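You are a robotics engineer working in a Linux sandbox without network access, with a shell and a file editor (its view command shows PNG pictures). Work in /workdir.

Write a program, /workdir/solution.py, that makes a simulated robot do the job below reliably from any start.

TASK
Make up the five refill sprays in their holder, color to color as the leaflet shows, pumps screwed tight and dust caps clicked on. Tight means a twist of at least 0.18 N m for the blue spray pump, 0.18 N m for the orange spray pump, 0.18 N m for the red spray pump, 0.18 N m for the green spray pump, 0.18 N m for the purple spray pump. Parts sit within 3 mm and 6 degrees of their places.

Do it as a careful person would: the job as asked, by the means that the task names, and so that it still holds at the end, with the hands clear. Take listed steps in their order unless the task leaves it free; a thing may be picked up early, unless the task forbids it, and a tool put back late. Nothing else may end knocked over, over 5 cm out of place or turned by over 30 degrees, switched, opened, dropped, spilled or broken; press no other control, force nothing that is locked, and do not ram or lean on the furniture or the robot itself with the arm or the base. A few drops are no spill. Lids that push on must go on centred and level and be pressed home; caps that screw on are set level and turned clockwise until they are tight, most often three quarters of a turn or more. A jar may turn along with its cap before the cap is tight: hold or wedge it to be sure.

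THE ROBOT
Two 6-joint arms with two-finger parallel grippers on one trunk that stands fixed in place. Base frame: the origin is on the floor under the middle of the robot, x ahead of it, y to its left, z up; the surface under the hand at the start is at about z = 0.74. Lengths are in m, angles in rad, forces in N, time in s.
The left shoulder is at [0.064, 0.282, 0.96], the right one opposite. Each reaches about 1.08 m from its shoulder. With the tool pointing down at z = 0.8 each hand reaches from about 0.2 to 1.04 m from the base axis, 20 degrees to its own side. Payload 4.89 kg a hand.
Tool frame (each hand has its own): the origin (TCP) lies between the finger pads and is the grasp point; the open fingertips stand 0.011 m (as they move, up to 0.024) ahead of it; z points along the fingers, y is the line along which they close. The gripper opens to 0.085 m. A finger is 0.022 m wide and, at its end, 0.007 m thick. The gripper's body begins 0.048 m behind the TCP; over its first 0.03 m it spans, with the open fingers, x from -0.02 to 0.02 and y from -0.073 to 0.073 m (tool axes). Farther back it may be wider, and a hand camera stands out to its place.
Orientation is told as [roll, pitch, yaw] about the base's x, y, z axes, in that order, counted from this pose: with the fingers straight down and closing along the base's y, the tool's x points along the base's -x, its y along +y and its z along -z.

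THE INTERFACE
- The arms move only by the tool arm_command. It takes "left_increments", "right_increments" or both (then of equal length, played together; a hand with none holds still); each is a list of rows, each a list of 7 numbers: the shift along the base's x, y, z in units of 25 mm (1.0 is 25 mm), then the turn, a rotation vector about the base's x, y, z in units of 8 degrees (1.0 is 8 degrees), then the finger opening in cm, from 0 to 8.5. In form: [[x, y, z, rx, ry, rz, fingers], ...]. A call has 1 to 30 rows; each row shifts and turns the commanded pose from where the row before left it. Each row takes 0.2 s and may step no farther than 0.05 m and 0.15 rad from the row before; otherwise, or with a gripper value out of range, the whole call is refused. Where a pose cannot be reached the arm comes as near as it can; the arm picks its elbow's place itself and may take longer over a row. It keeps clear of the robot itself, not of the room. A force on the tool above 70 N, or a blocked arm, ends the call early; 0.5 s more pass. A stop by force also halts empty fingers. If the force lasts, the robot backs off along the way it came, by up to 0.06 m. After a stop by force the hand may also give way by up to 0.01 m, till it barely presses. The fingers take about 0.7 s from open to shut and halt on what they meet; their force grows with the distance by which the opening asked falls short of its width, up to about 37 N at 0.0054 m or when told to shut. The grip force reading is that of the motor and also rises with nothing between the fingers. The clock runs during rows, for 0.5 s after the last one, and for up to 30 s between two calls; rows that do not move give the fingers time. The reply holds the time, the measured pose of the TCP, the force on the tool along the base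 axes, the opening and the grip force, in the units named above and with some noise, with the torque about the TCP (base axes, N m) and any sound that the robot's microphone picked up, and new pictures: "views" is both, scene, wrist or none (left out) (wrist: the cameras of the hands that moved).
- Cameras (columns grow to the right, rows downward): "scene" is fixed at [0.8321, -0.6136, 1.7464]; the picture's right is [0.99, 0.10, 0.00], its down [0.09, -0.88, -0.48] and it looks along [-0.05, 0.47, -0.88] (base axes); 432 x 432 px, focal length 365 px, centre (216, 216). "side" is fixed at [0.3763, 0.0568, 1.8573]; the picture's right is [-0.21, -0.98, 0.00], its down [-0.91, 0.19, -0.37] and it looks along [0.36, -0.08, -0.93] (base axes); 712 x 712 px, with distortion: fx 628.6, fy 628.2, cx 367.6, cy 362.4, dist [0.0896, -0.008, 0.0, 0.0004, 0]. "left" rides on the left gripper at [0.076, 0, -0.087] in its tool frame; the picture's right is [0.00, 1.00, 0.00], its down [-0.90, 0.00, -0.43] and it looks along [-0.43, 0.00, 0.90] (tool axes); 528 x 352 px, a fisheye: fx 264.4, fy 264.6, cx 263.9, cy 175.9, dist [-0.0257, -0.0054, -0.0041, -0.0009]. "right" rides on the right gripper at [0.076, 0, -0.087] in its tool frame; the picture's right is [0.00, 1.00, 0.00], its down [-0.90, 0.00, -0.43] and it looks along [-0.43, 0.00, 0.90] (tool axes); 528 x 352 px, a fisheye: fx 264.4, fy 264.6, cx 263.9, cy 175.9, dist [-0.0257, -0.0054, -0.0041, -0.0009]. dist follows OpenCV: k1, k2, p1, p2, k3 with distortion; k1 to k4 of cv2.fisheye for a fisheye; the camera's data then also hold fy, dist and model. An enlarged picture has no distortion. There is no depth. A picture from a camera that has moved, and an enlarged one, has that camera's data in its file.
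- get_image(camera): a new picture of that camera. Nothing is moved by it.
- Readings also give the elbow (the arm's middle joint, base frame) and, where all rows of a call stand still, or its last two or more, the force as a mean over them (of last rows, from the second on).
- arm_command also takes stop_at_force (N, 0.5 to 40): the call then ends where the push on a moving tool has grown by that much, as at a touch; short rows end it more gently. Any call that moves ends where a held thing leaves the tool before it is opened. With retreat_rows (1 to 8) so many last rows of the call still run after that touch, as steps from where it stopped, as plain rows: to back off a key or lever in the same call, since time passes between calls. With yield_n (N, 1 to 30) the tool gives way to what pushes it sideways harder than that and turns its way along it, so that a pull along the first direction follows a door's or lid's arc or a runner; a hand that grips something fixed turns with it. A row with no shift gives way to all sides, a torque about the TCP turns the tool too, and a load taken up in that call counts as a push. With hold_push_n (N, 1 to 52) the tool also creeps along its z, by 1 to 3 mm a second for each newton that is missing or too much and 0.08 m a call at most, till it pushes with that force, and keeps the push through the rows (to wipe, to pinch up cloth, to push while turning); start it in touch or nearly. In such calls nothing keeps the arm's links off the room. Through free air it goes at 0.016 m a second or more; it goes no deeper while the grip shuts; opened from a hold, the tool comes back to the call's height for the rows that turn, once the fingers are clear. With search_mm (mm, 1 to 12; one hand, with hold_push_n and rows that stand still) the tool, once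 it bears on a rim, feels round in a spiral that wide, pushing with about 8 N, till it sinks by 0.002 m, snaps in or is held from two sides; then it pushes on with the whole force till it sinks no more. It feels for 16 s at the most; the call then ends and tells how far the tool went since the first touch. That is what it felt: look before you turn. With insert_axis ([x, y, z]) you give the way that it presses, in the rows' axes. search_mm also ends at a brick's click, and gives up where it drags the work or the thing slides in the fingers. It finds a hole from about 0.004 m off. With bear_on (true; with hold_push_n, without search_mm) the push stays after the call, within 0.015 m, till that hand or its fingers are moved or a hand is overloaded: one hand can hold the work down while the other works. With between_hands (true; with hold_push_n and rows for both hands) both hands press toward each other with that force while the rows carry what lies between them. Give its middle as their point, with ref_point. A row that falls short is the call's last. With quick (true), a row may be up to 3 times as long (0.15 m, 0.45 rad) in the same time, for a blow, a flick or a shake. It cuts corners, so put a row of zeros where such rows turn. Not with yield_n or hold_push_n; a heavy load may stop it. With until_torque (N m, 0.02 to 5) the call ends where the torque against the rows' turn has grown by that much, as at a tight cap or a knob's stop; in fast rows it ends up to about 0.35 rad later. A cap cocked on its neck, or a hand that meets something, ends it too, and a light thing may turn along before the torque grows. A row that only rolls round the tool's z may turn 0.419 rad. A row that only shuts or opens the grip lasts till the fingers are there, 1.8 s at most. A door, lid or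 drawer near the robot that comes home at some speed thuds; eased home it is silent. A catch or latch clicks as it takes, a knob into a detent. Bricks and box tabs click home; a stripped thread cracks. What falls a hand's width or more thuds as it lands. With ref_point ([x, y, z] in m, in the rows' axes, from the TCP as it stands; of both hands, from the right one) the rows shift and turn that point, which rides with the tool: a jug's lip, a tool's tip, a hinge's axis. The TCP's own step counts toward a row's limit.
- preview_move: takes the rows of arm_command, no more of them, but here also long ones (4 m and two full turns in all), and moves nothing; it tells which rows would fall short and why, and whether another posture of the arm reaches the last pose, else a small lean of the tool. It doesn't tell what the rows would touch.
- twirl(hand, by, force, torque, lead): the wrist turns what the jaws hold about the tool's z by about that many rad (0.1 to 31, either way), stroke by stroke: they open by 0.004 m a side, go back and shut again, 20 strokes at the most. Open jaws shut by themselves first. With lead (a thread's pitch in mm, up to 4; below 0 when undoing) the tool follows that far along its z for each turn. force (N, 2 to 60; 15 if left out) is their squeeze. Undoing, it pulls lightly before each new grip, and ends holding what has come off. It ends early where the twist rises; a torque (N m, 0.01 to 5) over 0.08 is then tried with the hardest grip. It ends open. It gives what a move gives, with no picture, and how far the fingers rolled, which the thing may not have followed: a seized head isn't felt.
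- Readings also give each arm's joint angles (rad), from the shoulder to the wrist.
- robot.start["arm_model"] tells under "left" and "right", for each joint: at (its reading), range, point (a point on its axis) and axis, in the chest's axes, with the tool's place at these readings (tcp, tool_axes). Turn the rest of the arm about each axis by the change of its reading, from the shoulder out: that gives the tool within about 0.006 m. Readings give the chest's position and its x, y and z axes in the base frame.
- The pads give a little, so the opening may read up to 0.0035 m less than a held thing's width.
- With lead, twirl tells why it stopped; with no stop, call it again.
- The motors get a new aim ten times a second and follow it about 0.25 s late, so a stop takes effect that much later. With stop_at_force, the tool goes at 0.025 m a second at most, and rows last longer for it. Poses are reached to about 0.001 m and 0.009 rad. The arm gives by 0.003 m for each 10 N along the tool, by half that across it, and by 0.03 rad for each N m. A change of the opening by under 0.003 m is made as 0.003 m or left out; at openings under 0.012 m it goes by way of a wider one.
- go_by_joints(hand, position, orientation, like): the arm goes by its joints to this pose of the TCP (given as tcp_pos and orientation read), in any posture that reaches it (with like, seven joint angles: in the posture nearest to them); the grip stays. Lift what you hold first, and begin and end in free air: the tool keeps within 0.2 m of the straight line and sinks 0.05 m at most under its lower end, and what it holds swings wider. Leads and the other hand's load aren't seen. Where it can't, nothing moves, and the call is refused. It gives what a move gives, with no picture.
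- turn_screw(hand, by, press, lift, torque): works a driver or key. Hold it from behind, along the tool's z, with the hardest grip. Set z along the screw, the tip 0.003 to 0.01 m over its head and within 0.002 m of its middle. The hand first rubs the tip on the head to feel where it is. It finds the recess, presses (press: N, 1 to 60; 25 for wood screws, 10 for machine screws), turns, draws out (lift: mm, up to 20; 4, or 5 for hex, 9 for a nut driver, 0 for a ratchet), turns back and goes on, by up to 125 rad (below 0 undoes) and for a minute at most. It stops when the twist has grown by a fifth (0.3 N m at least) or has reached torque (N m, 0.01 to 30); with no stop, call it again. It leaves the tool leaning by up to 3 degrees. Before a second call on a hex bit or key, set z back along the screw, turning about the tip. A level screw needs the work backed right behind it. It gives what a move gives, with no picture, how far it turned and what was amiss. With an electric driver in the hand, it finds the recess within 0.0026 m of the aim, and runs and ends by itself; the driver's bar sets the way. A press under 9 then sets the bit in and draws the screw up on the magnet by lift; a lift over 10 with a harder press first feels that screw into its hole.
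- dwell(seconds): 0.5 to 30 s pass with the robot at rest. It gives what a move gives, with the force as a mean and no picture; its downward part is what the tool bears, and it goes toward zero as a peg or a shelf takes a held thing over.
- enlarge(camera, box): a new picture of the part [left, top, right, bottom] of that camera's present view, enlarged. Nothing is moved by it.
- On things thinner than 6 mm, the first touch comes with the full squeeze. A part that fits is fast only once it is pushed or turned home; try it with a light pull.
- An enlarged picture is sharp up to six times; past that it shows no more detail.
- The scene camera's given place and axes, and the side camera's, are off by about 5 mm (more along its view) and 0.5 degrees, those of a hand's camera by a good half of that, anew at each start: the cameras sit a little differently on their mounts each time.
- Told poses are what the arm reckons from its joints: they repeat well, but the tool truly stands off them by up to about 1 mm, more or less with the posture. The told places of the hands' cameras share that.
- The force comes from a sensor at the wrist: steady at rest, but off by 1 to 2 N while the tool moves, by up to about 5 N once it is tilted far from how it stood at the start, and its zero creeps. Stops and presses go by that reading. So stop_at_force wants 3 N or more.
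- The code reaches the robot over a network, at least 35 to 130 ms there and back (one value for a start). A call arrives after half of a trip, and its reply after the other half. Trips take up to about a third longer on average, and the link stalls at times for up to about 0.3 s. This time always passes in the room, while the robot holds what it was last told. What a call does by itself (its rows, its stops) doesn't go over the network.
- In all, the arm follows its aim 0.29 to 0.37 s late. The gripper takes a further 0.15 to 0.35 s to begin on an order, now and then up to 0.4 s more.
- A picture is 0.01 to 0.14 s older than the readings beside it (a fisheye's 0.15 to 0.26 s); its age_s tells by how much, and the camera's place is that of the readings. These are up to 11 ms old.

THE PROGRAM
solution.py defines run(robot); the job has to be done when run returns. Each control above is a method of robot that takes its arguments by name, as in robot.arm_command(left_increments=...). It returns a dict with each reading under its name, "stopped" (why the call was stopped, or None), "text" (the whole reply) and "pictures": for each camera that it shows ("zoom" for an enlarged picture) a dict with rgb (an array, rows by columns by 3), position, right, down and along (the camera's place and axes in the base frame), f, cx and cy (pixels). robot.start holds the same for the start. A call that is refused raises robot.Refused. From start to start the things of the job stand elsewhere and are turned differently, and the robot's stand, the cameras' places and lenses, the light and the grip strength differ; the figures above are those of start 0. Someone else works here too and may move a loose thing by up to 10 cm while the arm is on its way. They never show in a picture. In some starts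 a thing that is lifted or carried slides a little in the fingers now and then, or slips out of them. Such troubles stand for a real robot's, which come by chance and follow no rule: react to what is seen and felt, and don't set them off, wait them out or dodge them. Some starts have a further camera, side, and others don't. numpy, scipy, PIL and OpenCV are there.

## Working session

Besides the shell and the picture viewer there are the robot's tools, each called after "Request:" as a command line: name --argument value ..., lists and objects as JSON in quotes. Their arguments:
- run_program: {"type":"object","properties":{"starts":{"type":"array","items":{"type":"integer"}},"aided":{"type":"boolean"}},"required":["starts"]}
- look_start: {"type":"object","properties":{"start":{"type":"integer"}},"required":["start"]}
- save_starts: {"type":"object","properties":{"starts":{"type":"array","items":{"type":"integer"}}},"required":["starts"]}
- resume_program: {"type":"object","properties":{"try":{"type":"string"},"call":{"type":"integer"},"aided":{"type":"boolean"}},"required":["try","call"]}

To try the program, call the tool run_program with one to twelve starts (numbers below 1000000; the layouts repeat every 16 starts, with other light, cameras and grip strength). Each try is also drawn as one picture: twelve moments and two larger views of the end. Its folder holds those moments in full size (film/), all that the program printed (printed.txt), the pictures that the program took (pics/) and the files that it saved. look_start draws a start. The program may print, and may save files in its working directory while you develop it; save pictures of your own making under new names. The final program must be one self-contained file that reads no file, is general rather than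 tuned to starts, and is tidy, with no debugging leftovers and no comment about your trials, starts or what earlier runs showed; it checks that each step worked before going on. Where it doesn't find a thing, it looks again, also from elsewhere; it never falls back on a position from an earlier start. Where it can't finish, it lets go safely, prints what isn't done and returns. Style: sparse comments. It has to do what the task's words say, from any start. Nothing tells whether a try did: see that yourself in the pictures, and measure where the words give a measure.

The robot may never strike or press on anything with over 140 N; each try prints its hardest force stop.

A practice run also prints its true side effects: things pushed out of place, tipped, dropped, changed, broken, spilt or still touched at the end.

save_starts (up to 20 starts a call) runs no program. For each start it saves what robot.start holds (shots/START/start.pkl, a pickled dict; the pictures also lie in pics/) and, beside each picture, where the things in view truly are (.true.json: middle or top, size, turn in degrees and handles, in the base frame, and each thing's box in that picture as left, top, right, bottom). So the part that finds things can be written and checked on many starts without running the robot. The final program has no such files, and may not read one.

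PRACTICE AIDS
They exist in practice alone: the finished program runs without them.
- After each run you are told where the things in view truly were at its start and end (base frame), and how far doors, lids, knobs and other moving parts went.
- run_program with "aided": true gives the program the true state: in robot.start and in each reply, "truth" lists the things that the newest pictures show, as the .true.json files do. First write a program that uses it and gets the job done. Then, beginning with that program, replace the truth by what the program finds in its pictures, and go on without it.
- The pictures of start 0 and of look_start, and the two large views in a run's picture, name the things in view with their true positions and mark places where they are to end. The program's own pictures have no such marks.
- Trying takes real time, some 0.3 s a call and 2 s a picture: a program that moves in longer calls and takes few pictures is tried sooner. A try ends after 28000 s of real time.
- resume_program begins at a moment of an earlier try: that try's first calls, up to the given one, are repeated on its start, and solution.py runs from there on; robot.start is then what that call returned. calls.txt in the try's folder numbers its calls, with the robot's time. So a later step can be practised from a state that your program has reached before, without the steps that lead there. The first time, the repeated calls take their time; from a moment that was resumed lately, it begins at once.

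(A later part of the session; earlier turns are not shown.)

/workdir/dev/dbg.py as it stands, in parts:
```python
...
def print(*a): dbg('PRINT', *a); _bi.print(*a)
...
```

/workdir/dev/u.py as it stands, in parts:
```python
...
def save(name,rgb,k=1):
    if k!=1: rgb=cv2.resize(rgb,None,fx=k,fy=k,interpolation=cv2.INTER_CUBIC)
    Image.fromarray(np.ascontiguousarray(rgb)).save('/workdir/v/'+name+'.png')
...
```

Request:
run_program --starts '[2004,2005,2006,2007,2008,2009,2010,2011,2012,2013,2014,2015]' --aided false

```text
start 2004: the program ran to its end; ended at 1783 s after 658 calls; force stops 0; side effects: none; picture: runs/024_start2004/film.png
truly, at the start (base frame, m): bottle holder middle [0.742, -0.09, 0.76], turned -90.0 degrees; blue refill bottle middle [1.012, 0.225, 0.789], turned -70.0 degrees; blue refill pod middle [0.694, 0.24, 0.762], turned -90.0 degrees; orange refill bottle middle [0.828, 0.296, 0.793], turned -137.0 degrees; orange refill pod middle [0.842, -0.017, 0.758], turned 46.0 degrees; red refill bottle middle [0.71, -0.562, 0.789], turned 175.0 degrees; red refill pod middle [0.71, 0.41, 0.758], turned 180.0 degrees; green refill bottle middle [0.511, 0.051, 0.789], turned 132.0 degrees; green refill pod middle [0.711, -0.478, 0.762], turned -89.0 degrees; purple refill bottle middle [0.569, -0.232, 0.789], turned 28.0 degrees; purple refill pod middle [0.734, -0.439, 0.762], turned 4.0 degrees; blue spray pump middle [0.656, 0.373, 0.755], turned 122.0 degrees; blue dust cap middle [0.841, 0.069, 0.754], turned 129.0 degrees; orange spray pump middle [0.76, 0.138, 0.805], turned -134.0 degrees; orange dust cap middle [0.765, 0.405, 0.754], turned -152.0 degrees; red spray pump middle [0.787, 0.23, 0.76],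 turned -88.0 degrees
truly, at the end (base frame, m): bottle holder middle [0.742, -0.09, 0.76], turned -90.0 degrees; blue refill bottle middle [0.75, 0.046, 0.799], turned -90.0 degrees; blue refill pod middle [0.751, 0.045, 0.838], turned -108.0 degrees; orange refill bottle middle [0.75, -0.022, 0.799], turned -89.0 degrees; orange refill pod middle [0.75, -0.022, 0.838], turned 51.0 degrees; red refill bottle middle [0.75, -0.09, 0.799], turned -90.0 degrees; red refill pod middle [0.749, -0.09, 0.838], turned 142.0 degrees; green refill bottle middle [0.75, -0.158, 0.799], turned -179.0 degrees; green refill pod middle [0.75, -0.158, 0.838], turned -57.0 degrees; purple refill bottle middle [0.75, -0.226, 0.799], turned 91.0 degrees; purple refill pod middle [0.75, -0.227, 0.838], turned 25.0 degrees; blue spray pump middle [0.75, 0.046, 0.829], turned 74.0 degrees; blue dust cap middle [0.75, 0.046, 0.874], turned 127.0 degrees; orange spray pump middle [0.75, -0.022, 0.829], turned -153.0 degrees; orange dust cap middle [0.75, -0.022, 0.874], turned 173.0 degrees; red spray pump middle [0.75, -0.09, 0.829], turned -152.0 degrees
All five sprays are made up.

start 2005: the program ran to its end; ended at 1874 s after 672 calls; force stops 0; side effects: none; picture: runs/024_start2005/film.png
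truly, at the start (base frame, m): bottle holder middle [0.742, -0.13, 0.76], turned -27.0 degrees; blue refill bottle middle [0.864, 0.18, 0.793], turned 11.0 degrees; blue refill pod middle [0.744, 0.24, 0.762], turned -90.0 degrees; orange refill bottle middle [0.811, 0.424, 0.789], turned -99.0 degrees; orange refill pod middle [0.714, 0.036, 0.758], turned -96.0 degrees; red refill bottle middle [0.907, -0.56, 0.789], turned 44.0 degrees; red refill pod middle [0.91, 0.063, 0.758], turned 111.0 degrees; green refill bottle middle [1.013, 0.189, 0.789], turned 148.0 degrees; green refill pod middle [0.745, -0.436, 0.762], turned 127.0 degrees; purple refill bottle middle [0.624, -0.394, 0.789], turned -1.0 degrees; purple refill pod middle [0.744, -0.37, 0.762], turned -90.0 degrees; blue spray pump middle [0.715, 0.383, 0.754], turned 61.0 degrees; blue dust cap middle [1.029, 0.321, 0.754], turned -149.0 degrees; orange spray pump middle [0.717, 0.116, 0.767], turned 68.0 degrees; orange dust cap middle [0.83, 0.081, 0.754], turned -149.0 degrees; red spray pump middle [0.823, 0.273, 0.759], turned 165.0 degrees
truly, at the end (base frame, m): bottle holder middle [0.742, -0.13, 0.76], turned -27.0 degrees; blue refill bottle middle [0.625, -0.061, 0.799], turned -28.0 degrees; blue refill pod middle [0.625, -0.06, 0.838], turned -114.0 degrees; orange refill bottle middle [0.686, -0.092, 0.799], turned -116.0 degrees; orange refill pod middle [0.686, -0.091, 0.838], turned -106.0 degrees; red refill bottle middle [0.747, -0.122, 0.799], turned 63.0 degrees; red refill pod middle [0.747, -0.122, 0.838], turned 91.0 degrees; green refill bottle middle [0.807, -0.154, 0.799], turned 154.0 degrees; green refill pod middle [0.807, -0.153, 0.838], turned 150.0 degrees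; purple refill bottle middle [0.867, -0.185, 0.799], turned -26.0 degrees; purple refill pod middle [0.867, -0.186, 0.838], turned -79.0 degrees; blue spray pump middle [0.625, -0.061, 0.829], turned 30.0 degrees; blue dust cap middle [0.625, -0.061, 0.874], turned 179.0 degrees; orange spray pump middle [0.686, -0.092, 0.829], turned 67.0 degrees; orange dust cap middle [0.686, -0.092, 0.874], turned -164.0 degrees; red spray pump middle [0.747, -0.122, 0.829], turned -9.0 degrees
All five sprays are made up.

start 2006: the program ran to its end; ended at 1775 s after 627 calls; force stops 0; side effects: none; picture: runs/024_start2006/film.png
truly, at the start (base frame, m): bottle holder middle [0.795, 0.042, 0.76], turned -92.0 degrees; blue refill bottle middle [0.553, 0.127, 0.789], turned -173.0 degrees; blue refill pod middle [0.744, 0.39, 0.762], turned -90.0 degrees; orange refill bottle middle [0.95, 0.591, 0.789], turned -30.0 degrees; orange refill pod middle [0.656, 0.089, 0.758], turned 77.0 degrees; red refill bottle middle [0.901, -0.223, 0.793], turned -111.0 degrees; red refill pod middle [0.909, 0.454, 0.762], turned 174.0 degrees; green refill bottle middle [0.869, 0.363, 0.793], turned 121.0 degrees; green refill pod middle [0.744, -0.32, 0.762], turned -90.0 degrees; purple refill bottle middle [0.645, -0.024, 0.789], turned -35.0 degrees; purple refill pod middle [0.744, -0.22, 0.762], turned -90.0 degrees; blue spray pump middle [0.702, 0.219, 0.756], turned -97.0 degrees; blue dust cap middle [1.02, 0.378, 0.754], turned 46.0 degrees; orange spray pump middle [0.695, 0.423, 0.759], turned -85.0 degrees; orange dust cap middle [0.536, 0.25, 0.754], turned -37.0 degrees; red spray pump middle [0.81, 0.39, 0.805], turned -90.0 degrees
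truly, at the end (base frame, m): bottle holder middle [0.795, 0.042, 0.76], turned -92.0 degrees; blue refill bottle middle [0.807, 0.178, 0.799], turned -180.0 degrees; blue refill pod middle [0.807, 0.178, 0.838], turned -111.0 degrees; orange refill bottle middle [0.805, 0.11, 0.799], turned 0.0 degrees; orange refill pod middle [0.805, 0.109, 0.838], turned 91.0 degrees; red refill bottle middle [0.803, 0.042, 0.799], turned 0.0 degrees; red refill pod middle [0.804, 0.042, 0.838], turned 153.0 degrees; green refill bottle middle [0.801, -0.026, 0.799], turned 180.0 degrees; green refill pod middle [0.801, -0.026, 0.838], turned -73.0 degrees; purple refill bottle middle [0.799, -0.094, 0.799], turned -1.0 degrees; purple refill pod middle [0.799, -0.093, 0.838], turned -74.0 degrees; blue spray pump middle [0.807, 0.178, 0.829], turned 166.0 degrees; blue dust cap middle [0.807, 0.178, 0.874], turned 32.0 degrees; orange spray pump middle [0.805, 0.11, 0.829], turned -92.0 degrees; orange dust cap middle [0.805, 0.11, 0.874], turned -46.0 degrees; red spray pump middle [0.803, 0.042, 0.829], turned -121.0 degrees
All five sprays are made up.

start 2007: the program ran to its end; ended at 1912 s after 723 calls; force stops 0; side effects: none; picture: runs/024_start2007/film.png
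truly, at the start (base frame, m): bottle holder middle [0.742, -0.04, 0.76], turned -90.0 degrees; blue refill bottle middle [0.969, 0.306, 0.789], turned 59.0 degrees; blue refill pod middle [0.694, 0.29, 0.762], turned -90.0 degrees; orange refill bottle middle [0.834, 0.304, 0.793], turned -113.0 degrees; orange refill pod middle [0.599, -0.027, 0.758], turned 84.0 degrees; red refill bottle middle [0.483, -0.303, 0.789], turned -85.0 degrees; red refill pod middle [0.657, 0.039, 0.758], turned -94.0 degrees; green refill bottle middle [0.847, 0.077, 0.789], turned 0.0 degrees; green refill pod middle [0.694, -0.42, 0.762], turned -90.0 degrees; purple refill bottle middle [0.824, -0.445, 0.793], turned 30.0 degrees; purple refill pod middle [0.694, -0.32, 0.762], turned -90.0 degrees; blue spray pump middle [0.576, 0.272, 0.756], turned 163.0 degrees; blue dust cap middle [0.558, 0.042, 0.754], turned -72.0 degrees; orange spray pump middle [0.503, 0.148, 0.755], turned 43.0 degrees; orange dust cap middle [0.7, 0.444, 0.754], turned 14.0 degrees; red spray pump middle [0.705, 0.246, 0.759], turned 144.0 degrees
truly, at the end (base frame, m): bottle holder middle [0.742, -0.04, 0.76], turned -90.0 degrees; blue refill bottle middle [0.75, 0.096, 0.799], turned 2.0 degrees; blue refill pod middle [0.75, 0.096, 0.838], turned -92.0 degrees; orange refill bottle middle [0.75, 0.028, 0.799], turned -179.0 degrees; orange refill pod middle [0.75, 0.028, 0.838], turned 76.0 degrees; red refill bottle middle [0.75, -0.04, 0.799], turned 0.0 degrees; red refill pod middle [0.751, -0.04, 0.838], turned -101.0 degrees; green refill bottle middle [0.75, -0.108, 0.799], turned -89.0 degrees; green refill pod middle [0.75, -0.108, 0.838], turned -59.0 degrees; purple refill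 bottle middle [0.75, -0.176, 0.799], turned 91.0 degrees; purple refill pod middle [0.751, -0.176, 0.838], turned -78.0 degrees; blue spray pump middle [0.75, 0.096, 0.829], turned 28.0 degrees; blue dust cap middle [0.75, 0.096, 0.874], turned -59.0 degrees; orange spray pump middle [0.75, 0.028, 0.829], turned 118.0 degrees; orange dust cap middle [0.75, 0.028, 0.874], turned -22.0 degrees; red spray pump middle [0.75, -0.04, 0.829], turned -111.0 degrees
the part has slipped out of the left hand
the part has slipped out of the left hand
the right arm did not arrive: stopped in row 5 (right hand): the force on the tool changed by as much as was asked
All five sprays are made up.

start 2008: the program ran to its end; ended at 1793 s after 667 calls; force stops 0; side effects: none; picture: runs/024_start2008/film.png
truly, at the start (base frame, m): bottle holder middle [0.742, 0.11, 0.76], turned -90.0 degrees; blue refill bottle middle [0.646, 0.22, 0.789], turned -153.0 degrees; blue refill pod middle [0.694, 0.44, 0.762], turned -90.0 degrees; orange refill bottle middle [1.038, 0.492, 0.789], turned -27.0 degrees; orange refill pod middle [0.737, 0.598, 0.758], turned -59.0 degrees; red refill bottle middle [0.844, -0.057, 0.789], turned -44.0 degrees; red refill pod middle [0.824, 0.364, 0.762], turned 176.0 degrees; green refill bottle middle [0.668, 0.602, 0.789], turned -156.0 degrees; green refill pod middle [0.694, -0.27, 0.762], turned -90.0 degrees; purple refill bottle middle [0.957, -0.174, 0.789], turned -130.0 degrees; purple refill pod middle [0.694, -0.17, 0.762], turned -90.0 degrees; blue spray pump middle [0.653, 0.289, 0.754], turned -144.0 degrees; blue dust cap middle [0.538, 0.194, 0.754], turned 113.0 degrees; orange spray pump middle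 [0.893, 0.469, 0.756], turned 9.0 degrees; orange dust cap middle [0.576, 0.398, 0.754], turned -133.0 degrees; red spray pump middle [0.76, 0.44, 0.805], turned -90.0 degrees
truly, at the end (base frame, m): bottle holder middle [0.742, 0.11, 0.76], turned -90.0 degrees; blue refill bottle middle [0.75, 0.246, 0.799], turned -180.0 degrees; blue refill pod middle [0.75, 0.246, 0.838], turned -107.0 degrees; orange refill bottle middle [0.75, 0.178, 0.799], turned -89.0 degrees; orange refill pod middle [0.749, 0.177, 0.838], turned -95.0 degrees; red refill bottle middle [0.75, 0.11, 0.799], turned 2.0 degrees; red refill pod middle [0.75, 0.11, 0.838], turned 160.0 degrees; green refill bottle middle [0.75, 0.041, 0.799], turned 90.0 degrees; green refill pod middle [0.751, 0.042, 0.838], turned -63.0 degrees; purple refill bottle middle [0.75, -0.026, 0.799], turned -88.0 degrees; purple refill pod middle [0.75, -0.026, 0.838], turned -76.0 degrees; blue spray pump middle [0.75, 0.246, 0.829], turned -2.0 degrees; blue dust cap middle [0.75, 0.246, 0.874], turned 121.0 degrees; orange spray pump middle [0.75, 0.178, 0.829], turned -164.0 degrees; orange dust cap middle [0.75, 0.178, 0.874], turned -146.0 degrees; red spray pump middle [0.75, 0.11, 0.829], turned -143.0 degrees
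All five sprays are made up.

start 2009: the program ran to its end; ended at 1976 s after 739 calls; force stops 0; side effects: none; picture: runs/024_start2009/film.png
truly, at the start (base frame, m): bottle holder middle [0.794, -0.065, 0.76], turned -90.0 degrees; blue refill bottle middle [0.878, 0.259, 0.793], turned -113.0 degrees; blue refill pod middle [0.744, 0.29, 0.762], turned -90.0 degrees; orange refill bottle middle [0.726, 0.497, 0.789], turned -39.0 degrees; orange refill pod middle [0.623, 0.058, 0.758], turned 153.0 degrees; red refill bottle middle [0.977, -0.421, 0.789], turned 81.0 degrees; red refill pod middle [0.879, 0.499, 0.758], turned -5.0 degrees; green refill bottle middle [0.682, 0.294, 0.793], turned -173.0 degrees; green refill pod middle [0.758, -0.388, 0.762], turned -97.0 degrees; purple refill bottle middle [0.682, -0.138, 0.789], turned 154.0 degrees; purple refill pod middle [0.744, -0.32, 0.762], turned -90.0 degrees; blue spray pump middle [0.939, 0.38, 0.756], turned -47.0 degrees; blue dust cap middle [0.703, 0.117, 0.754], turned 139.0 degrees; orange spray pump middle [0.553, 0.078, 0.756], turned 18.0 degrees; orange dust cap middle [0.986, 0.295, 0.754], turned 103.0 degrees; red spray pump middle [0.834, 0.345, 0.76], turned 1.0 degrees
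truly, at the end (base frame, m): bottle holder middle [0.795, -0.065, 0.76], turned -90.0 degrees; blue refill bottle middle [0.802, 0.071, 0.799], turned -88.0 degrees; blue refill pod middle [0.802, 0.071, 0.838], turned -108.0 degrees; orange refill bottle middle [0.802, 0.002, 0.799], turned 1.0 degrees; orange refill pod middle [0.803, 0.002, 0.838], turned 146.0 degrees; red refill bottle middle [0.802, -0.065, 0.799], turned -178.0 degrees; red refill pod middle [0.802, -0.065, 0.838], turned -34.0 degrees; green refill bottle middle [0.803, -0.133, 0.799], turned -91.0 degrees; green refill pod middle [0.803, -0.133, 0.838], turned -84.0 degrees; purple refill bottle middle [0.803, -0.201, 0.799], turned 91.0 degrees; purple refill pod middle [0.803, -0.202, 0.838], turned -73.0 degrees; blue spray pump middle [0.802, 0.071, 0.829], turned 168.0 degrees; blue dust cap middle [0.802, 0.071, 0.874], turned 142.0 degrees; orange spray pump middle [0.802, 0.002, 0.829], turned 159.0 degrees; orange dust cap middle [0.802, 0.002, 0.874], turned 83.0 degrees; red spray pump middle [0.802, -0.065, 0.829], turned -70.0 degrees
the blue pump did not go in
All five sprays are made up.

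start 2010: the program ran to its end; ended at 1956 s after 707 calls; force stops 0; side effects: none; picture: runs/024_start2010/film.png
truly, at the start (base frame, m): bottle holder middle [0.797, -0.02, 0.76], turned 60.0 degrees; blue refill bottle middle [0.881, 0.544, 0.789], turned 140.0 degrees; blue refill pod middle [0.827, 0.382, 0.762], turned 166.0 degrees; orange refill bottle middle [0.801, 0.195, 0.789], turned -162.0 degrees; orange refill pod middle [0.905, 0.319, 0.762], turned -70.0 degrees; red refill bottle middle [0.889, -0.503, 0.789], turned -104.0 degrees; red refill pod middle [0.767, 0.489, 0.758], turned 84.0 degrees; green refill bottle middle [1.126, 0.333, 0.789], turned 177.0 degrees; green refill pod middle [0.794, -0.37, 0.762], turned -90.0 degrees; purple refill bottle middle [1.028, -0.358, 0.789], turned 103.0 degrees; purple refill pod middle [0.794, -0.27, 0.762], turned -90.0 degrees; blue spray pump middle [0.948, 0.415, 0.76], turned -163.0 degrees; blue dust cap middle [0.958, 0.121, 0.754], turned -24.0 degrees; orange spray pump middle [0.57, 0.272, 0.755], turned 157.0 degrees; orange dust cap middle [1.011, 0.312, 0.754], turned 29.0 degrees; red spray pump middle [0.86, 0.34, 0.805], turned -90.0 degrees
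truly, at the end (base frame, m): bottle holder middle [0.797, -0.02, 0.76], turned 59.0 degrees; blue refill bottle middle [0.721, -0.133, 0.799], turned 149.0 degrees; blue refill pod middle [0.722, -0.133, 0.838], turned 126.0 degrees; orange refill bottle middle [0.756, -0.075, 0.799], turned -120.0 degrees; red refill bottle middle [0.79, -0.016, 0.799], turned -29.0 degrees; red refill pod middle [0.791, -0.016, 0.838], turned 54.0 degrees; green refill bottle middle [0.825, 0.043, 0.799], turned 61.0 degrees; green refill pod middle [0.825, 0.043, 0.838], turned -148.0 degrees; purple refill bottle middle [0.859, 0.101, 0.799], turned 151.0 degrees; purple refill pod middle [0.859, 0.101, 0.838], turned -72.0 degrees; blue spray pump middle [0.721, -0.133, 0.829], turned -73.0 degrees; blue dust cap middle [0.721, -0.133, 0.874], turned -51.0 degrees; orange spray pump middle [0.756, -0.075, 0.829], turned 30.0 degrees; orange dust cap middle [0.756, -0.075, 0.874], turned 10.0 degrees; red spray pump middle [0.79, -0.016, 0.829], turned -131.0 degrees; red dust cap middle [0.79, -0.016, 0.874], turned -31.0 degrees
the purple pump is not where it was
All five sprays are made up.

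start 2011: the program ran to its end; ended at 1801 s after 655 calls; force stops 0; side effects: none; picture: runs/024_start2011/film.png
truly, at the start (base frame, m): bottle holder middle [0.8, 0.019, 0.76], turned -88.0 degrees; blue refill bottle middle [0.647, 0.499, 0.789], turned -71.0 degrees; blue refill pod middle [0.744, 0.34, 0.762], turned -90.0 degrees; orange refill bottle middle [0.895, 0.376, 0.793], turned -49.0 degrees; orange refill pod middle [0.677, 0.124, 0.758], turned 170.0 degrees; red refill bottle middle [0.516, -0.107, 0.789], turned -107.0 degrees; red refill pod middle [0.508, 0.116, 0.758], turned -52.0 degrees; green refill bottle middle [1.03, 0.392, 0.789], turned -65.0 degrees; green refill pod middle [0.757, -0.338, 0.762], turned -96.0 degrees; purple refill bottle middle [0.695, 0.059, 0.789], turned 3.0 degrees; purple refill pod middle [0.744, -0.27, 0.762], turned -90.0 degrees; blue spray pump middle [0.92, 0.308, 0.759], turned 166.0 degrees; blue dust cap middle [0.901, 0.187, 0.754], turned 54.0 degrees; orange spray pump middle [0.812, 0.484, 0.756], turned 120.0 degrees; orange dust cap middle [0.862, 0.49, 0.754], turned -150.0 degrees; red spray pump middle [0.764, 0.285, 0.759], turned 11.0 degrees
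truly, at the end (base frame, m): bottle holder middle [0.8, 0.019, 0.76], turned -88.0 degrees; blue refill bottle middle [0.803, 0.155, 0.799], turned -86.0 degrees; blue refill pod middle [0.802, 0.155, 0.838], turned -98.0 degrees; orange refill bottle middle [0.806, 0.087, 0.799], turned 4.0 degrees; orange refill pod middle [0.806, 0.087, 0.838], turned 172.0 degrees; red refill bottle middle [0.808, 0.019, 0.799], turned -176.0 degrees; red refill pod middle [0.809, 0.019, 0.838], turned -50.0 degrees; green refill bottle middle [0.811, -0.049, 0.799], turned -177.0 degrees; green refill pod middle [0.81, -0.049, 0.838], turned -74.0 degrees; purple refill bottle middle [0.814, -0.117, 0.799], turned -87.0 degrees; purple refill pod middle [0.813, -0.118, 0.838], turned -72.0 degrees; blue spray pump middle [0.803, 0.155, 0.829], turned 67.0 degrees; blue dust cap middle [0.803, 0.155, 0.874], turned 50.0 degrees; orange spray pump middle [0.806, 0.087, 0.829], turned 167.0 degrees; orange dust cap middle [0.806, 0.087, 0.874], turned -180.0 degrees; red spray pump middle [0.808, 0.019, 0.829], turned 157.0 degrees
All five sprays are made up.

start 2012: the program ran to its end; ended at 2059 s after 774 calls; force stops 0; side effects: none; picture: runs/024_start2012/film.png
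truly, at the start (base frame, m): bottle holder middle [0.795, 0.052, 0.76], turned 153.0 degrees; blue refill bottle middle [0.94, 0.318, 0.793], turned -90.0 degrees; blue refill pod middle [0.794, 0.39, 0.762], turned -90.0 degrees; orange refill bottle middle [0.88, 0.576, 0.789], turned -91.0 degrees; orange refill pod middle [0.754, 0.342, 0.762], turned -33.0 degrees; red refill bottle middle [0.704, -0.113, 0.789], turned 61.0 degrees; red refill pod middle [0.772, 0.232, 0.758], turned 45.0 degrees; green refill bottle middle [1.061, 0.333, 0.789], turned 136.0 degrees; green refill pod middle [0.811, -0.285, 0.762], turned -164.0 degrees; purple refill bottle middle [0.946, -0.24, 0.793], turned -176.0 degrees; purple refill pod middle [0.794, -0.22, 0.762], turned -90.0 degrees; blue spray pump middle [0.974, 0.537, 0.755], turned 91.0 degrees; blue dust cap middle [0.652, 0.473, 0.754], turned -120.0 degrees; orange spray pump middle [0.897, 0.236, 0.755], turned -112.0 degrees; orange dust cap middle [0.714, 0.237, 0.754], turned -92.0 degrees; red spray pump middle [0.88, 0.381, 0.759], turned 10.0 degrees
truly, at the end (base frame, m): bottle holder middle [0.795, 0.052, 0.76], turned 153.0 degrees; blue refill bottle middle [0.912, -0.017, 0.799], turned -117.0 degrees; blue refill pod middle [0.912, -0.017, 0.838], turned -115.0 degrees; orange refill bottle middle [0.852, 0.013, 0.799], turned -116.0 degrees; orange refill pod middle [0.851, 0.013, 0.838], turned 31.0 degrees; red refill bottle middle [0.791, 0.045, 0.799], turned 64.0 degrees; red refill pod middle [0.791, 0.045, 0.838], turned 31.0 degrees; green refill bottle middle [0.73, 0.075, 0.799], turned 154.0 degrees; green refill pod middle [0.73, 0.074, 0.838], turned -134.0 degrees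; purple refill bottle middle [0.67, 0.106, 0.799], turned 155.0 degrees; purple refill pod middle [0.67, 0.107, 0.838], turned -69.0 degrees; blue spray pump middle [0.912, -0.017, 0.829], turned -158.0 degrees; blue dust cap middle [0.912, -0.017, 0.874], turned -159.0 degrees; orange spray pump middle [0.852, 0.013, 0.829], turned -14.0 degrees; orange dust cap middle [0.852, 0.013, 0.874], turned -44.0 degrees; red spray pump middle [0.791, 0.045, 0.829], turned 35.0 degrees
All five sprays are made up.

start 2013: the program ran to its end; ended at 1934 s after 693 calls; force stops 0; side effects: none; picture: runs/024_start2013/film.png
truly, at the start (base frame, m): bottle holder middle [0.74, 0.05, 0.76], turned -91.0 degrees; blue refill bottle middle [0.856, 0.159, 0.789], turned 84.0 degrees; blue refill pod middle [0.695, 0.4, 0.762], turned -102.0 degrees; orange refill bottle middle [0.746, 0.571, 0.789], turned 37.0 degrees; orange refill pod middle [0.499, 0.178, 0.758], turned 131.0 degrees; red refill bottle middle [0.92, -0.226, 0.789], turned 6.0 degrees; red refill pod middle [0.821, 0.408, 0.762], turned -30.0 degrees; green refill bottle middle [0.966, 0.312, 0.789], turned 117.0 degrees; green refill pod middle [0.694, -0.32, 0.762], turned -90.0 degrees; purple refill bottle middle [0.846, -0.085, 0.789], turned 15.0 degrees; purple refill pod middle [0.721, -0.271, 0.762], turned 104.0 degrees; blue spray pump middle [0.855, 0.223, 0.765], turned -6.0 degrees; blue dust cap middle [0.649, 0.148, 0.754], turned 112.0 degrees; orange spray pump middle [0.581, 0.228, 0.756], turned 96.0 degrees; orange dust cap middle [0.448, 0.423, 0.754], turned -3.0 degrees; red spray pump middle [0.777, 0.367, 0.76], turned -128.0 degrees
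truly, at the end (base frame, m): bottle holder middle [0.74, 0.05, 0.76], turned -91.0 degrees; blue refill bottle middle [0.749, 0.186, 0.799], turned 91.0 degrees; blue refill pod middle [0.749, 0.186, 0.838], turned -118.0 degrees; orange refill bottle middle [0.749, 0.118, 0.799], turned 90.0 degrees; orange refill pod middle [0.748, 0.118, 0.838], turned 122.0 degrees; red refill bottle middle [0.748, 0.051, 0.799], turned 90.0 degrees; red refill pod middle [0.748, 0.051, 0.838], turned -61.0 degrees; green refill bottle middle [0.747, -0.018, 0.799], turned 89.0 degrees; green refill pod middle [0.747, -0.018, 0.838], turned -63.0 degrees; purple refill bottle middle [0.746, -0.086, 0.799], turned 89.0 degrees; purple refill pod middle [0.745, -0.086, 0.838], turned 114.0 degrees; blue spray pump middle [0.749, 0.186, 0.829], turned 74.0 degrees; blue dust cap middle [0.749, 0.186, 0.874], turned 126.0 degrees; orange spray pump middle [0.749, 0.118, 0.829], turned 164.0 degrees; orange dust cap middle [0.749, 0.118, 0.874], turned -39.0 degrees; red spray pump middle [0.748, 0.051, 0.829], turned -164.0 degrees
the green pump is not where it was
All five sprays are made up.

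start 2014: the program ran to its end; ended at 2170 s after 762 calls; force stops 0; side effects: none; picture: runs/024_start2014/film.png
truly, at the start (base frame, m): bottle holder middle [0.779, -0.034, 0.76], turned -87.0 degrees; blue refill bottle middle [0.615, 0.071, 0.789], turned -74.0 degrees; blue refill pod middle [0.751, 0.321, 0.762], turned -96.0 degrees; orange refill bottle middle [0.786, 0.465, 0.789], turned 102.0 degrees; orange refill pod middle [0.897, 0.037, 0.758], turned -86.0 degrees; red refill bottle middle [0.886, -0.328, 0.793], turned -71.0 degrees; red refill pod middle [0.694, 0.298, 0.762], turned 111.0 degrees; green refill bottle middle [0.491, 0.341, 0.789], turned 155.0 degrees; green refill pod middle [0.744, -0.42, 0.762], turned -90.0 degrees; purple refill bottle middle [0.586, -0.127, 0.789], turned -46.0 degrees; purple refill pod middle [0.777, -0.363, 0.762], turned -25.0 degrees; blue spray pump middle [0.899, 0.391, 0.76], turned -75.0 degrees; blue dust cap middle [0.883, 0.243, 0.758], turned 108.0 degrees; orange spray pump middle [0.949, 0.25, 0.755], turned -39.0 degrees; orange dust cap middle [0.966, 0.361, 0.754], turned -141.0 degrees; red spray pump middle [0.759, 0.362, 0.76], turned -58.0 degrees
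truly, at the end (base frame, m): bottle holder middle [0.779, -0.034, 0.76], turned -87.0 degrees; blue refill bottle middle [0.78, 0.102, 0.799], turned -85.0 degrees; blue refill pod middle [0.78, 0.103, 0.838], turned -106.0 degrees; orange refill bottle middle [0.784, 0.034, 0.799], turned 4.0 degrees; orange refill pod middle [0.783, 0.034, 0.838], turned -73.0 degrees; red refill bottle middle [0.787, -0.034, 0.799], turned 5.0 degrees; red refill pod middle [0.788, -0.033, 0.838], turned 92.0 degrees; green refill bottle middle [0.791, -0.101, 0.799], turned -86.0 degrees; green refill pod middle [0.791, -0.101, 0.838], turned -56.0 degrees; purple refill bottle middle [0.795, -0.169, 0.799], turned 4.0 degrees; purple refill pod middle [0.795, -0.169, 0.838], turned -12.0 degrees; blue spray pump middle [0.78, 0.102, 0.829], turned -174.0 degrees; blue dust cap middle [0.78, 0.102, 0.874], turned 96.0 degrees; orange spray pump middle [0.784, 0.034, 0.829], turned -45.0 degrees; orange dust cap middle [0.784, 0.034, 0.874], turned -159.0 degrees; red spray pump middle [0.787, -0.034, 0.829], turned -82.0 degrees
the part has slipped out of the right hand
All five sprays are made up.

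start 2015: the program ran to its end; ended at 1850 s after 668 calls; force stops 0; side effects: none; picture: runs/024_start2015/film.png
truly, at the start (base frame, m): bottle holder middle [0.832, 0.047, 0.76], turned -93.0 degrees; blue refill bottle middle [0.953, 0.161, 0.789], turned -38.0 degrees; blue refill pod middle [0.794, 0.39, 0.762], turned -90.0 degrees; orange refill bottle middle [1.07, 0.551, 0.789], turned -35.0 degrees; orange refill pod middle [0.657, 0.147, 0.758], turned 68.0 degrees; red refill bottle middle [0.94, -0.32, 0.793], turned -90.0 degrees; red refill pod middle [0.726, 0.32, 0.762], turned -52.0 degrees; green refill bottle middle [1.076, 0.436, 0.789], turned 34.0 degrees; green refill pod middle [0.791, -0.283, 0.762], turned 99.0 degrees; purple refill bottle middle [1.019, -0.406, 0.789], turned 58.0 degrees; purple refill pod middle [0.794, -0.22, 0.762], turned -90.0 degrees; blue spray pump middle [0.634, 0.208, 0.756], turned 26.0 degrees; blue dust cap middle [0.708, 0.124, 0.754], turned 87.0 degrees; orange spray pump middle [0.707, 0.034, 0.756], turned -102.0 degrees; orange dust cap middle [0.744, 0.197, 0.754], turned -77.0 degrees; red spray pump middle [0.86, 0.39, 0.805], turned -90.0 degrees
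truly, at the end (base frame, m): bottle holder middle [0.832, 0.047, 0.76], turned -93.0 degrees; blue refill bottle middle [0.846, 0.182, 0.799], turned -2.0 degrees; blue refill pod middle [0.846, 0.183, 0.838], turned -126.0 degrees; orange refill bottle middle [0.844, 0.114, 0.799], turned -1.0 degrees; orange refill pod middle [0.843, 0.113, 0.838], turned 74.0 degrees; red refill bottle middle [0.84, 0.046, 0.799], turned -1.0 degrees; red refill pod middle [0.84, 0.046, 0.838], turned -53.0 degrees; green refill bottle middle [0.838, -0.022, 0.799], turned 88.0 degrees; green refill pod middle [0.838, -0.022, 0.838], turned 114.0 degrees; purple refill bottle middle [0.834, -0.09, 0.799], turned 0.0 degrees; purple refill pod middle [0.834, -0.09, 0.838], turned -78.0 degrees; blue spray pump middle [0.846, 0.182, 0.829], turned 167.0 degrees; blue dust cap middle [0.846, 0.182, 0.874], turned 92.0 degrees; orange spray pump middle [0.844, 0.114, 0.829], turned 167.0 degrees; orange dust cap middle [0.844, 0.114, 0.874], turned -78.0 degrees; red spray pump middle [0.84, 0.046, 0.829], turned -132.0 degrees
All five sprays are made up.
```

```bash
cd /workdir && cat dev/ends.py; ls runs/024_start2010; ls runs/024_start2010/film; ls runs/024_start2010/pics | wc -l; cat runs/024_start2010/printed.txt; head -30 runs/024_start2010/calls.txt | cut -c1-200
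```

```text
import sys,glob,os
from PIL import Image, ImageDraw
run=sys.argv[1]
ds=sorted(glob.glob(f'/workdir/runs/{run}_start*'))
S=400
W=Image.new('RGB',(4*S,((len(ds)+3)//4)*S))
for i,d in enumerate(ds):
    ps=sorted(glob.glob(d+'/pics/*zoom*.png'),key=lambda p:int(os.path.basename(p).split('_')[0]))
    k=int(sys.argv[2]) if len(sys.argv)>2 else -1
    im=Image.open(ps[k]).convert('RGB').resize((S,S)); ImageDraw.Draw(im).text((3,3),os.path.basename(d),fill=(255,255,0))
    W.paste(im,((i%4)*S,(i//4)*S))
W.save('/workdir/v/ends.png')
calls.txt
film
film.png
pics
printed.txt
solution.py
00_0s.png
01_48s.png
02_110s.png
03_183s.png
04_271s.png
05_429s.png
06_599s.png
07_927s.png
08_1098s.png
09_1377s.png
10_1612s.png
11_1956s.png
458
the purple pump is not where it was
All five sprays are made up.
1 0.1 s get_image
2 0.2 s get_image
3 4.1 s arm_command
4 7.2 s arm_command
5 9.2 s arm_command
6 9.5 s enlarge
7 12.4 s arm_command
8 12.5 s enlarge
9 15.4 s arm_command
10 15.5 s enlarge
11 18.2 s arm_command
12 18.3 s enlarge
13 21.2 s arm_command
14 23.3 s arm_command
15 23.4 s enlarge
16 26.1 s arm_command
17 26.2 s enlarge
18 28.7 s arm_command
19 28.8 s enlarge
20 31.5 s arm_command
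21 31.6 s enlarge
22 34.3 s arm_command
23 40.9 s arm_command
24 41.0 s enlarge
25 44.5 s arm_command
26 44.6 s enlarge
27 48.3 s arm_command
28 48.4 s enlarge
29 52.1 s arm_command
30 52.2 s enlarge
```

View /workdir/runs/024_start2010/film.png

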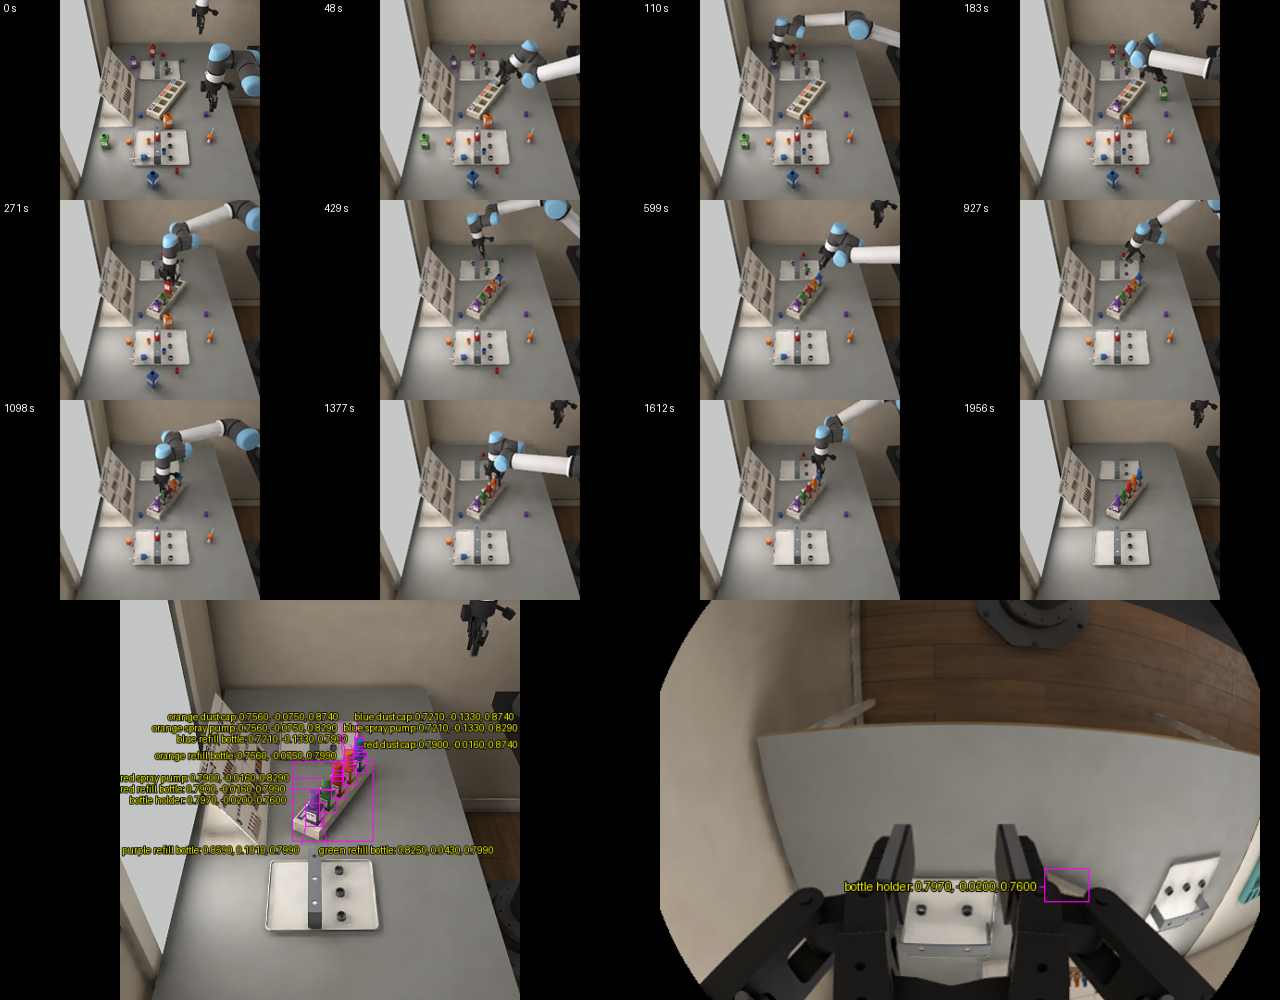

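```bash
cd /workdir && ls runs/024_start2010/pics | head -8; awk '$2>560 && $2<1300 && /enlarge/ {printf "%s@%d ", $1,$2}' runs/024_start2010/calls.txt; echo; cat dev/show.py
```

```text
000_left.json
000_left.png
000_right.json
000_right.png
000_scene.json
000_scene.png
000_side.json
000_side.png
281@563 284@570 286@573 290@584 291@584 293@586 300@598 303@608 305@613 308@633 310@637 313@646 316@654 322@665 324@668 328@681 330@685 334@699 336@704 338@707 340@711 342@716 344@719 346@724 349@731 351@734 356@747 357@747 359@749 366@763 370@775 382@896 385@905 387@908 390@914 392@918 395@926 397@933 403@944 405@948 408@952 410@956 415@969 416@969 418@971 425@985 429@995 441@1115 444@1124 446@1127 449@1131 451@1135 455@1145 456@1145 458@1147 465@1161 468@1165 478@1283 480@1287 482@1291 485@1298 
from load import *
run=sys.argv[1]; ns=eval(sys.argv[2]); size=int(sys.argv[3]) if len(sys.argv)>3 else 420; ov=len(sys.argv)<=4
ims=[]
for e in views_of(run):
    if e['n'] in ns:
        v=state_view(e); W=state_world(e['state']); k=size/v.size[0]
        items=[(p.shape,p.T) for p in W.known()] if ov else []
        if e['state']['held'] and ov:
            key,h,G,w=e['state']['held']; items=[(p.shape,p.T) for p in W.known([W.parts[key]])]+[(W.parts[key].shape,v.tool@inverse(G))]
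        im=overlay(v,items,k); cv2.putText(im,'%d %s'%(e['n'],e['tag']),(4,14),0,.45,(255,255,255),1); ims.append(im)
save("a",grid(ims,max(1,1300//size)))
```

```bash
cd /workdir && python - <<'E'
import glob,os
from PIL import Image, ImageDraw
d='runs/024_start2010'
ps=sorted(glob.glob(d+'/pics/*zoom*.png'),key=lambda p:int(os.path.basename(p).split('_')[0]))
calls=[l.split() for l in open(d+'/calls.txt') if 'enlarge' in l]
print(len(ps),len(calls))
sel=[(p,c) for p,c in zip(ps,calls) if 598<float(c[1])<735 or 960<float(c[1])<1150]
S=220
W=Image.new('RGB',(7*S,((len(sel)+6)//7)*S))
for i,(p,c) in enumerate(sel):
    im=Image.open(p).convert('RGB').resize((S,S)); ImageDraw.Draw(im).text((3,3),c[0]+' @'+c[1],fill=(255,255,0)); W.paste(im,((i%7)*S,(i//7)*S))
W.save('v/a.png')
E
python dev/ends.py 024
```

```text
223 223
```

View /workdir/v/a.png

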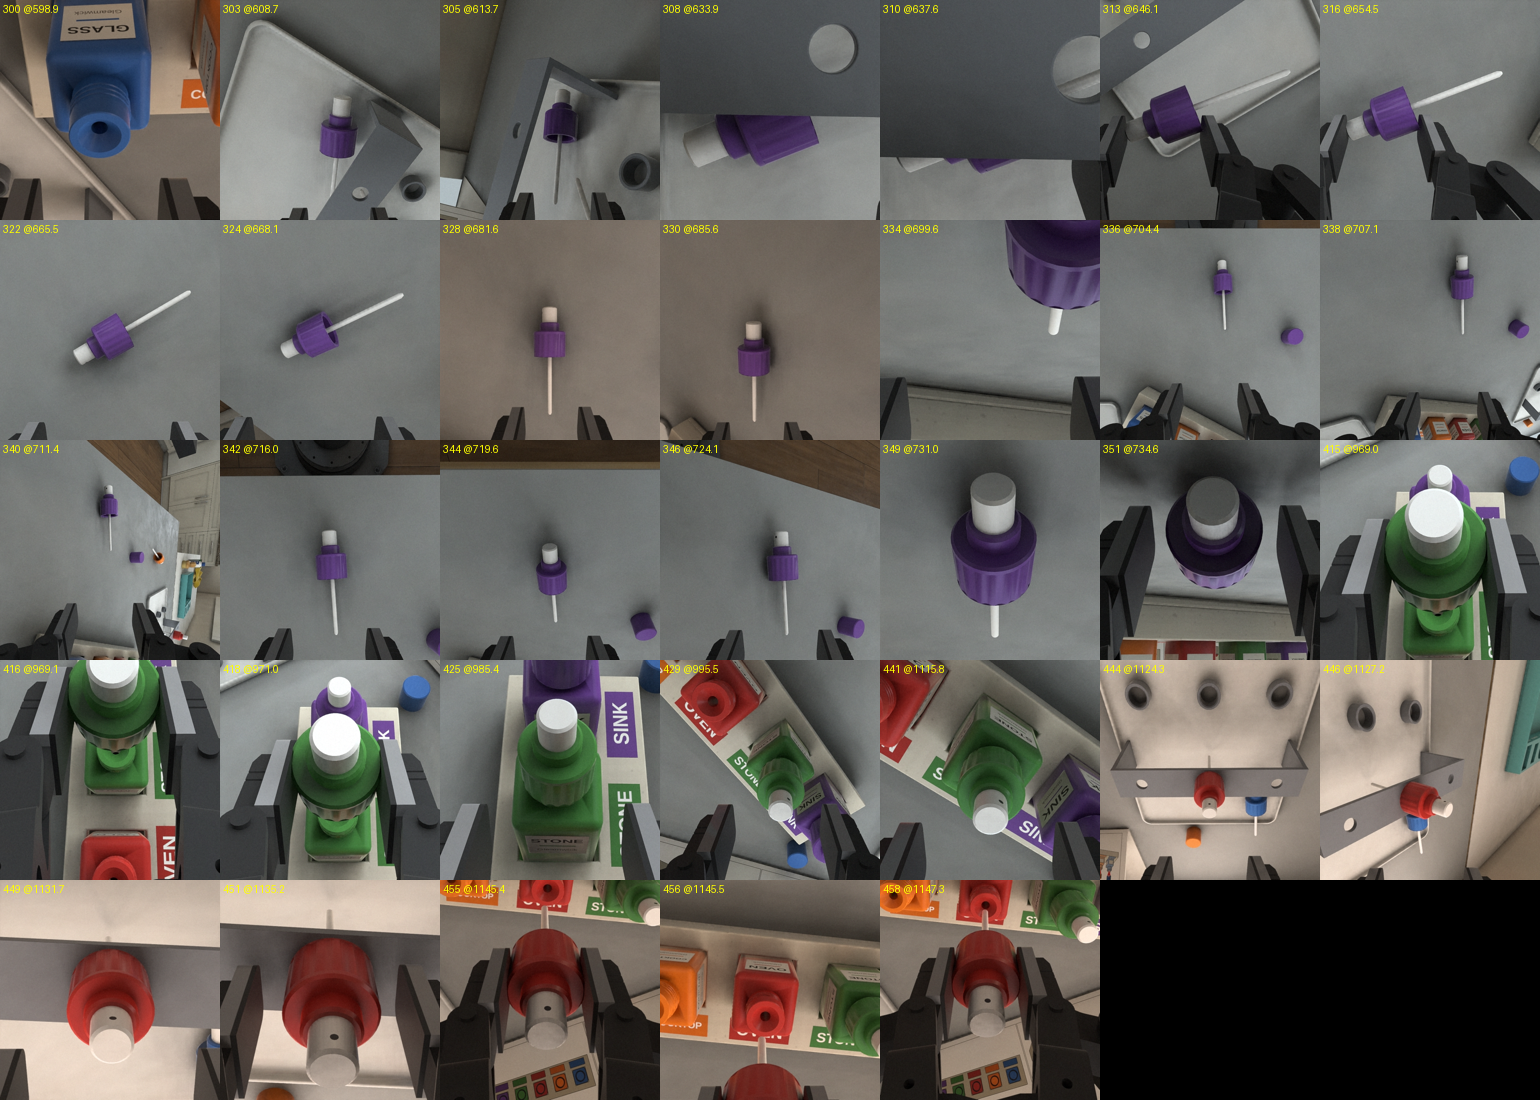

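View /workdir/v/ends.png

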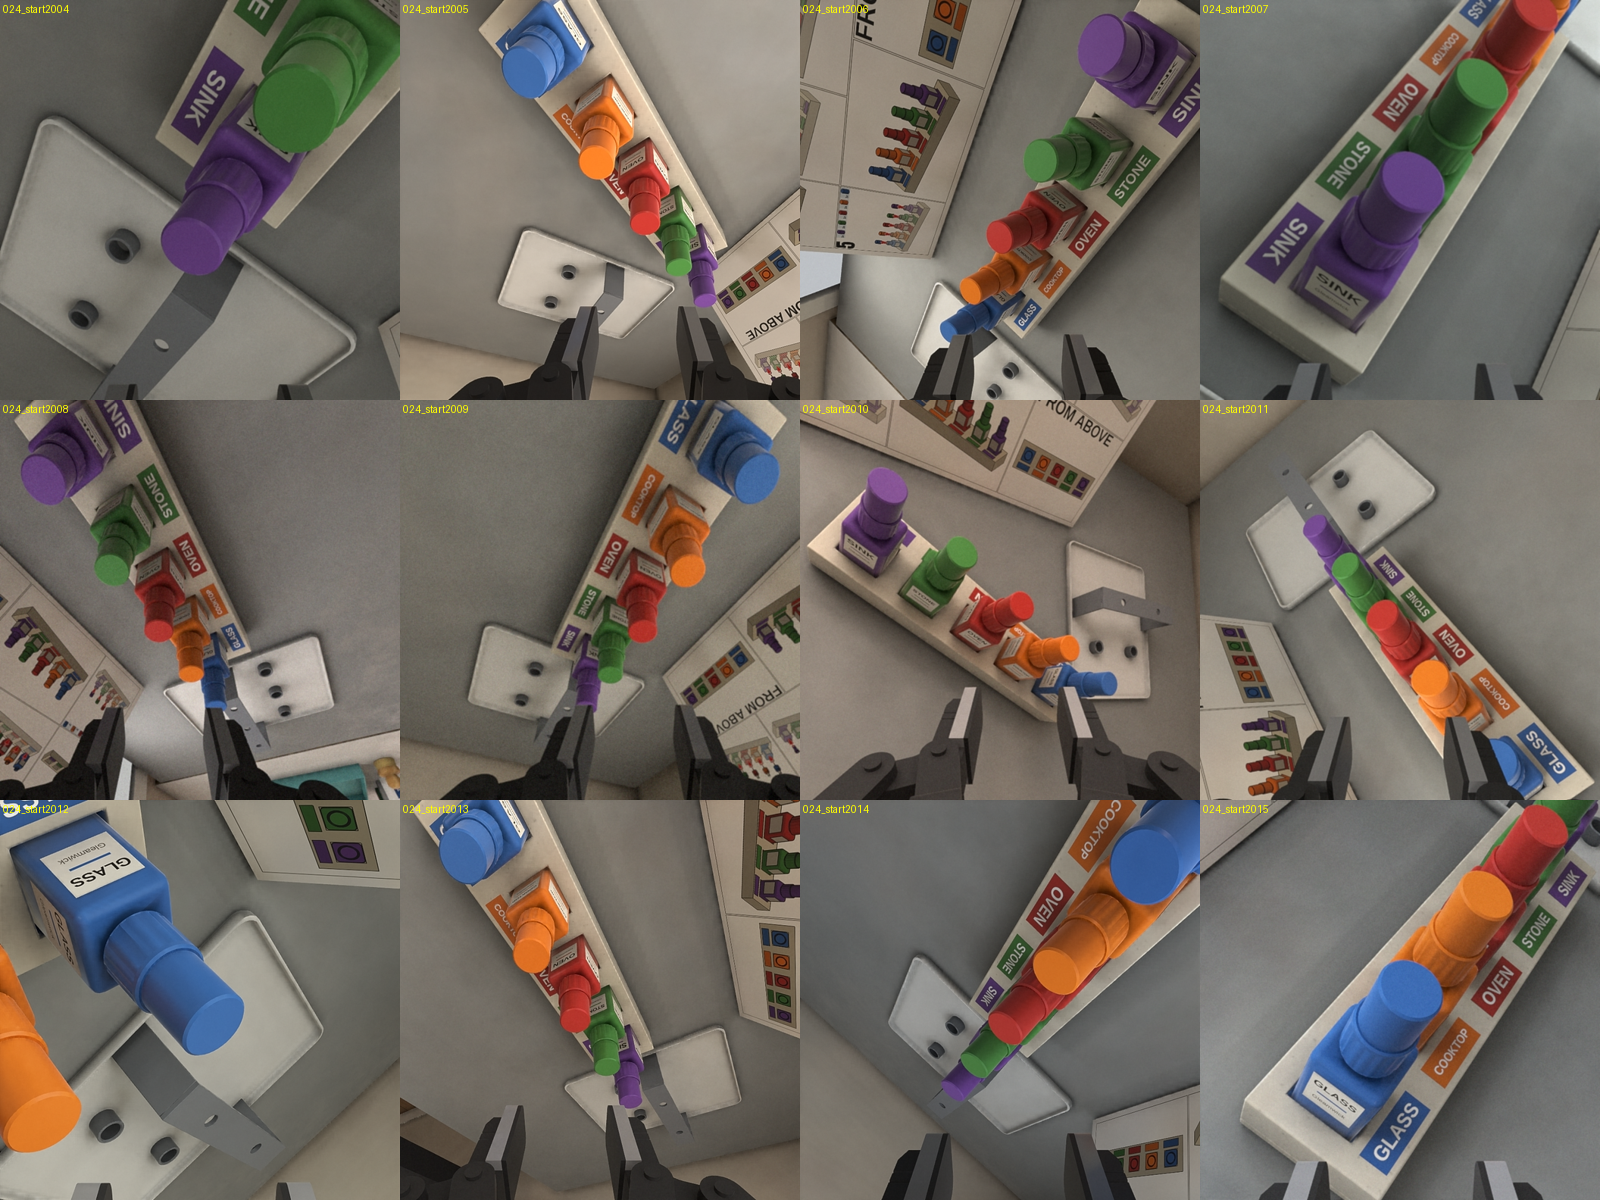

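```bash
cd /workdir && python - <<'E'
import glob,os
from PIL import Image, ImageDraw
def zooms(d):
    ps=sorted(glob.glob(d+'/pics/*zoom*.png'),key=lambda p:int(os.path.basename(p).split('_')[0]))
    calls=[l.split() for l in open(d+'/calls.txt') if 'enlarge' in l]
    return list(zip(ps,calls))
sel=[(p,c) for p,c in zooms('runs/024_start2010') if 538<float(c[1])<562 or 1305<float(c[1])<1345]
S=300
W=Image.new('RGB',(5*S,((len(sel)+4)//5)*S))
for i,(p,c) in enumerate(sel):
    im=Image.open(p).convert('RGB').resize((S,S)); ImageDraw.Draw(im).text((3,3),c[0]+' @'+c[1],fill=(255,255,0)); W.paste(im,((i%5)*S,(i//5)*S))
W.save('v/a.png')
S=340
W=Image.new('RGB',(4*S,4*S))
for r,n in enumerate((2004,2007,2012,2015)):
    d=f'runs/024_start{n}'
    ims=[p for p,c in zooms(d)[-4:-1]]+[sorted(glob.glob(d+'/film/*.png'))[-1]]
    for k,p in enumerate(ims):
        im=Image.open(p).convert('RGB').resize((S,S)); ImageDraw.Draw(im).text((3,3),str(n),fill=(255,255,0)); W.paste(im,(k*S,r*S))
W.save('v/b.png')
E
```

```text
(no output)
```

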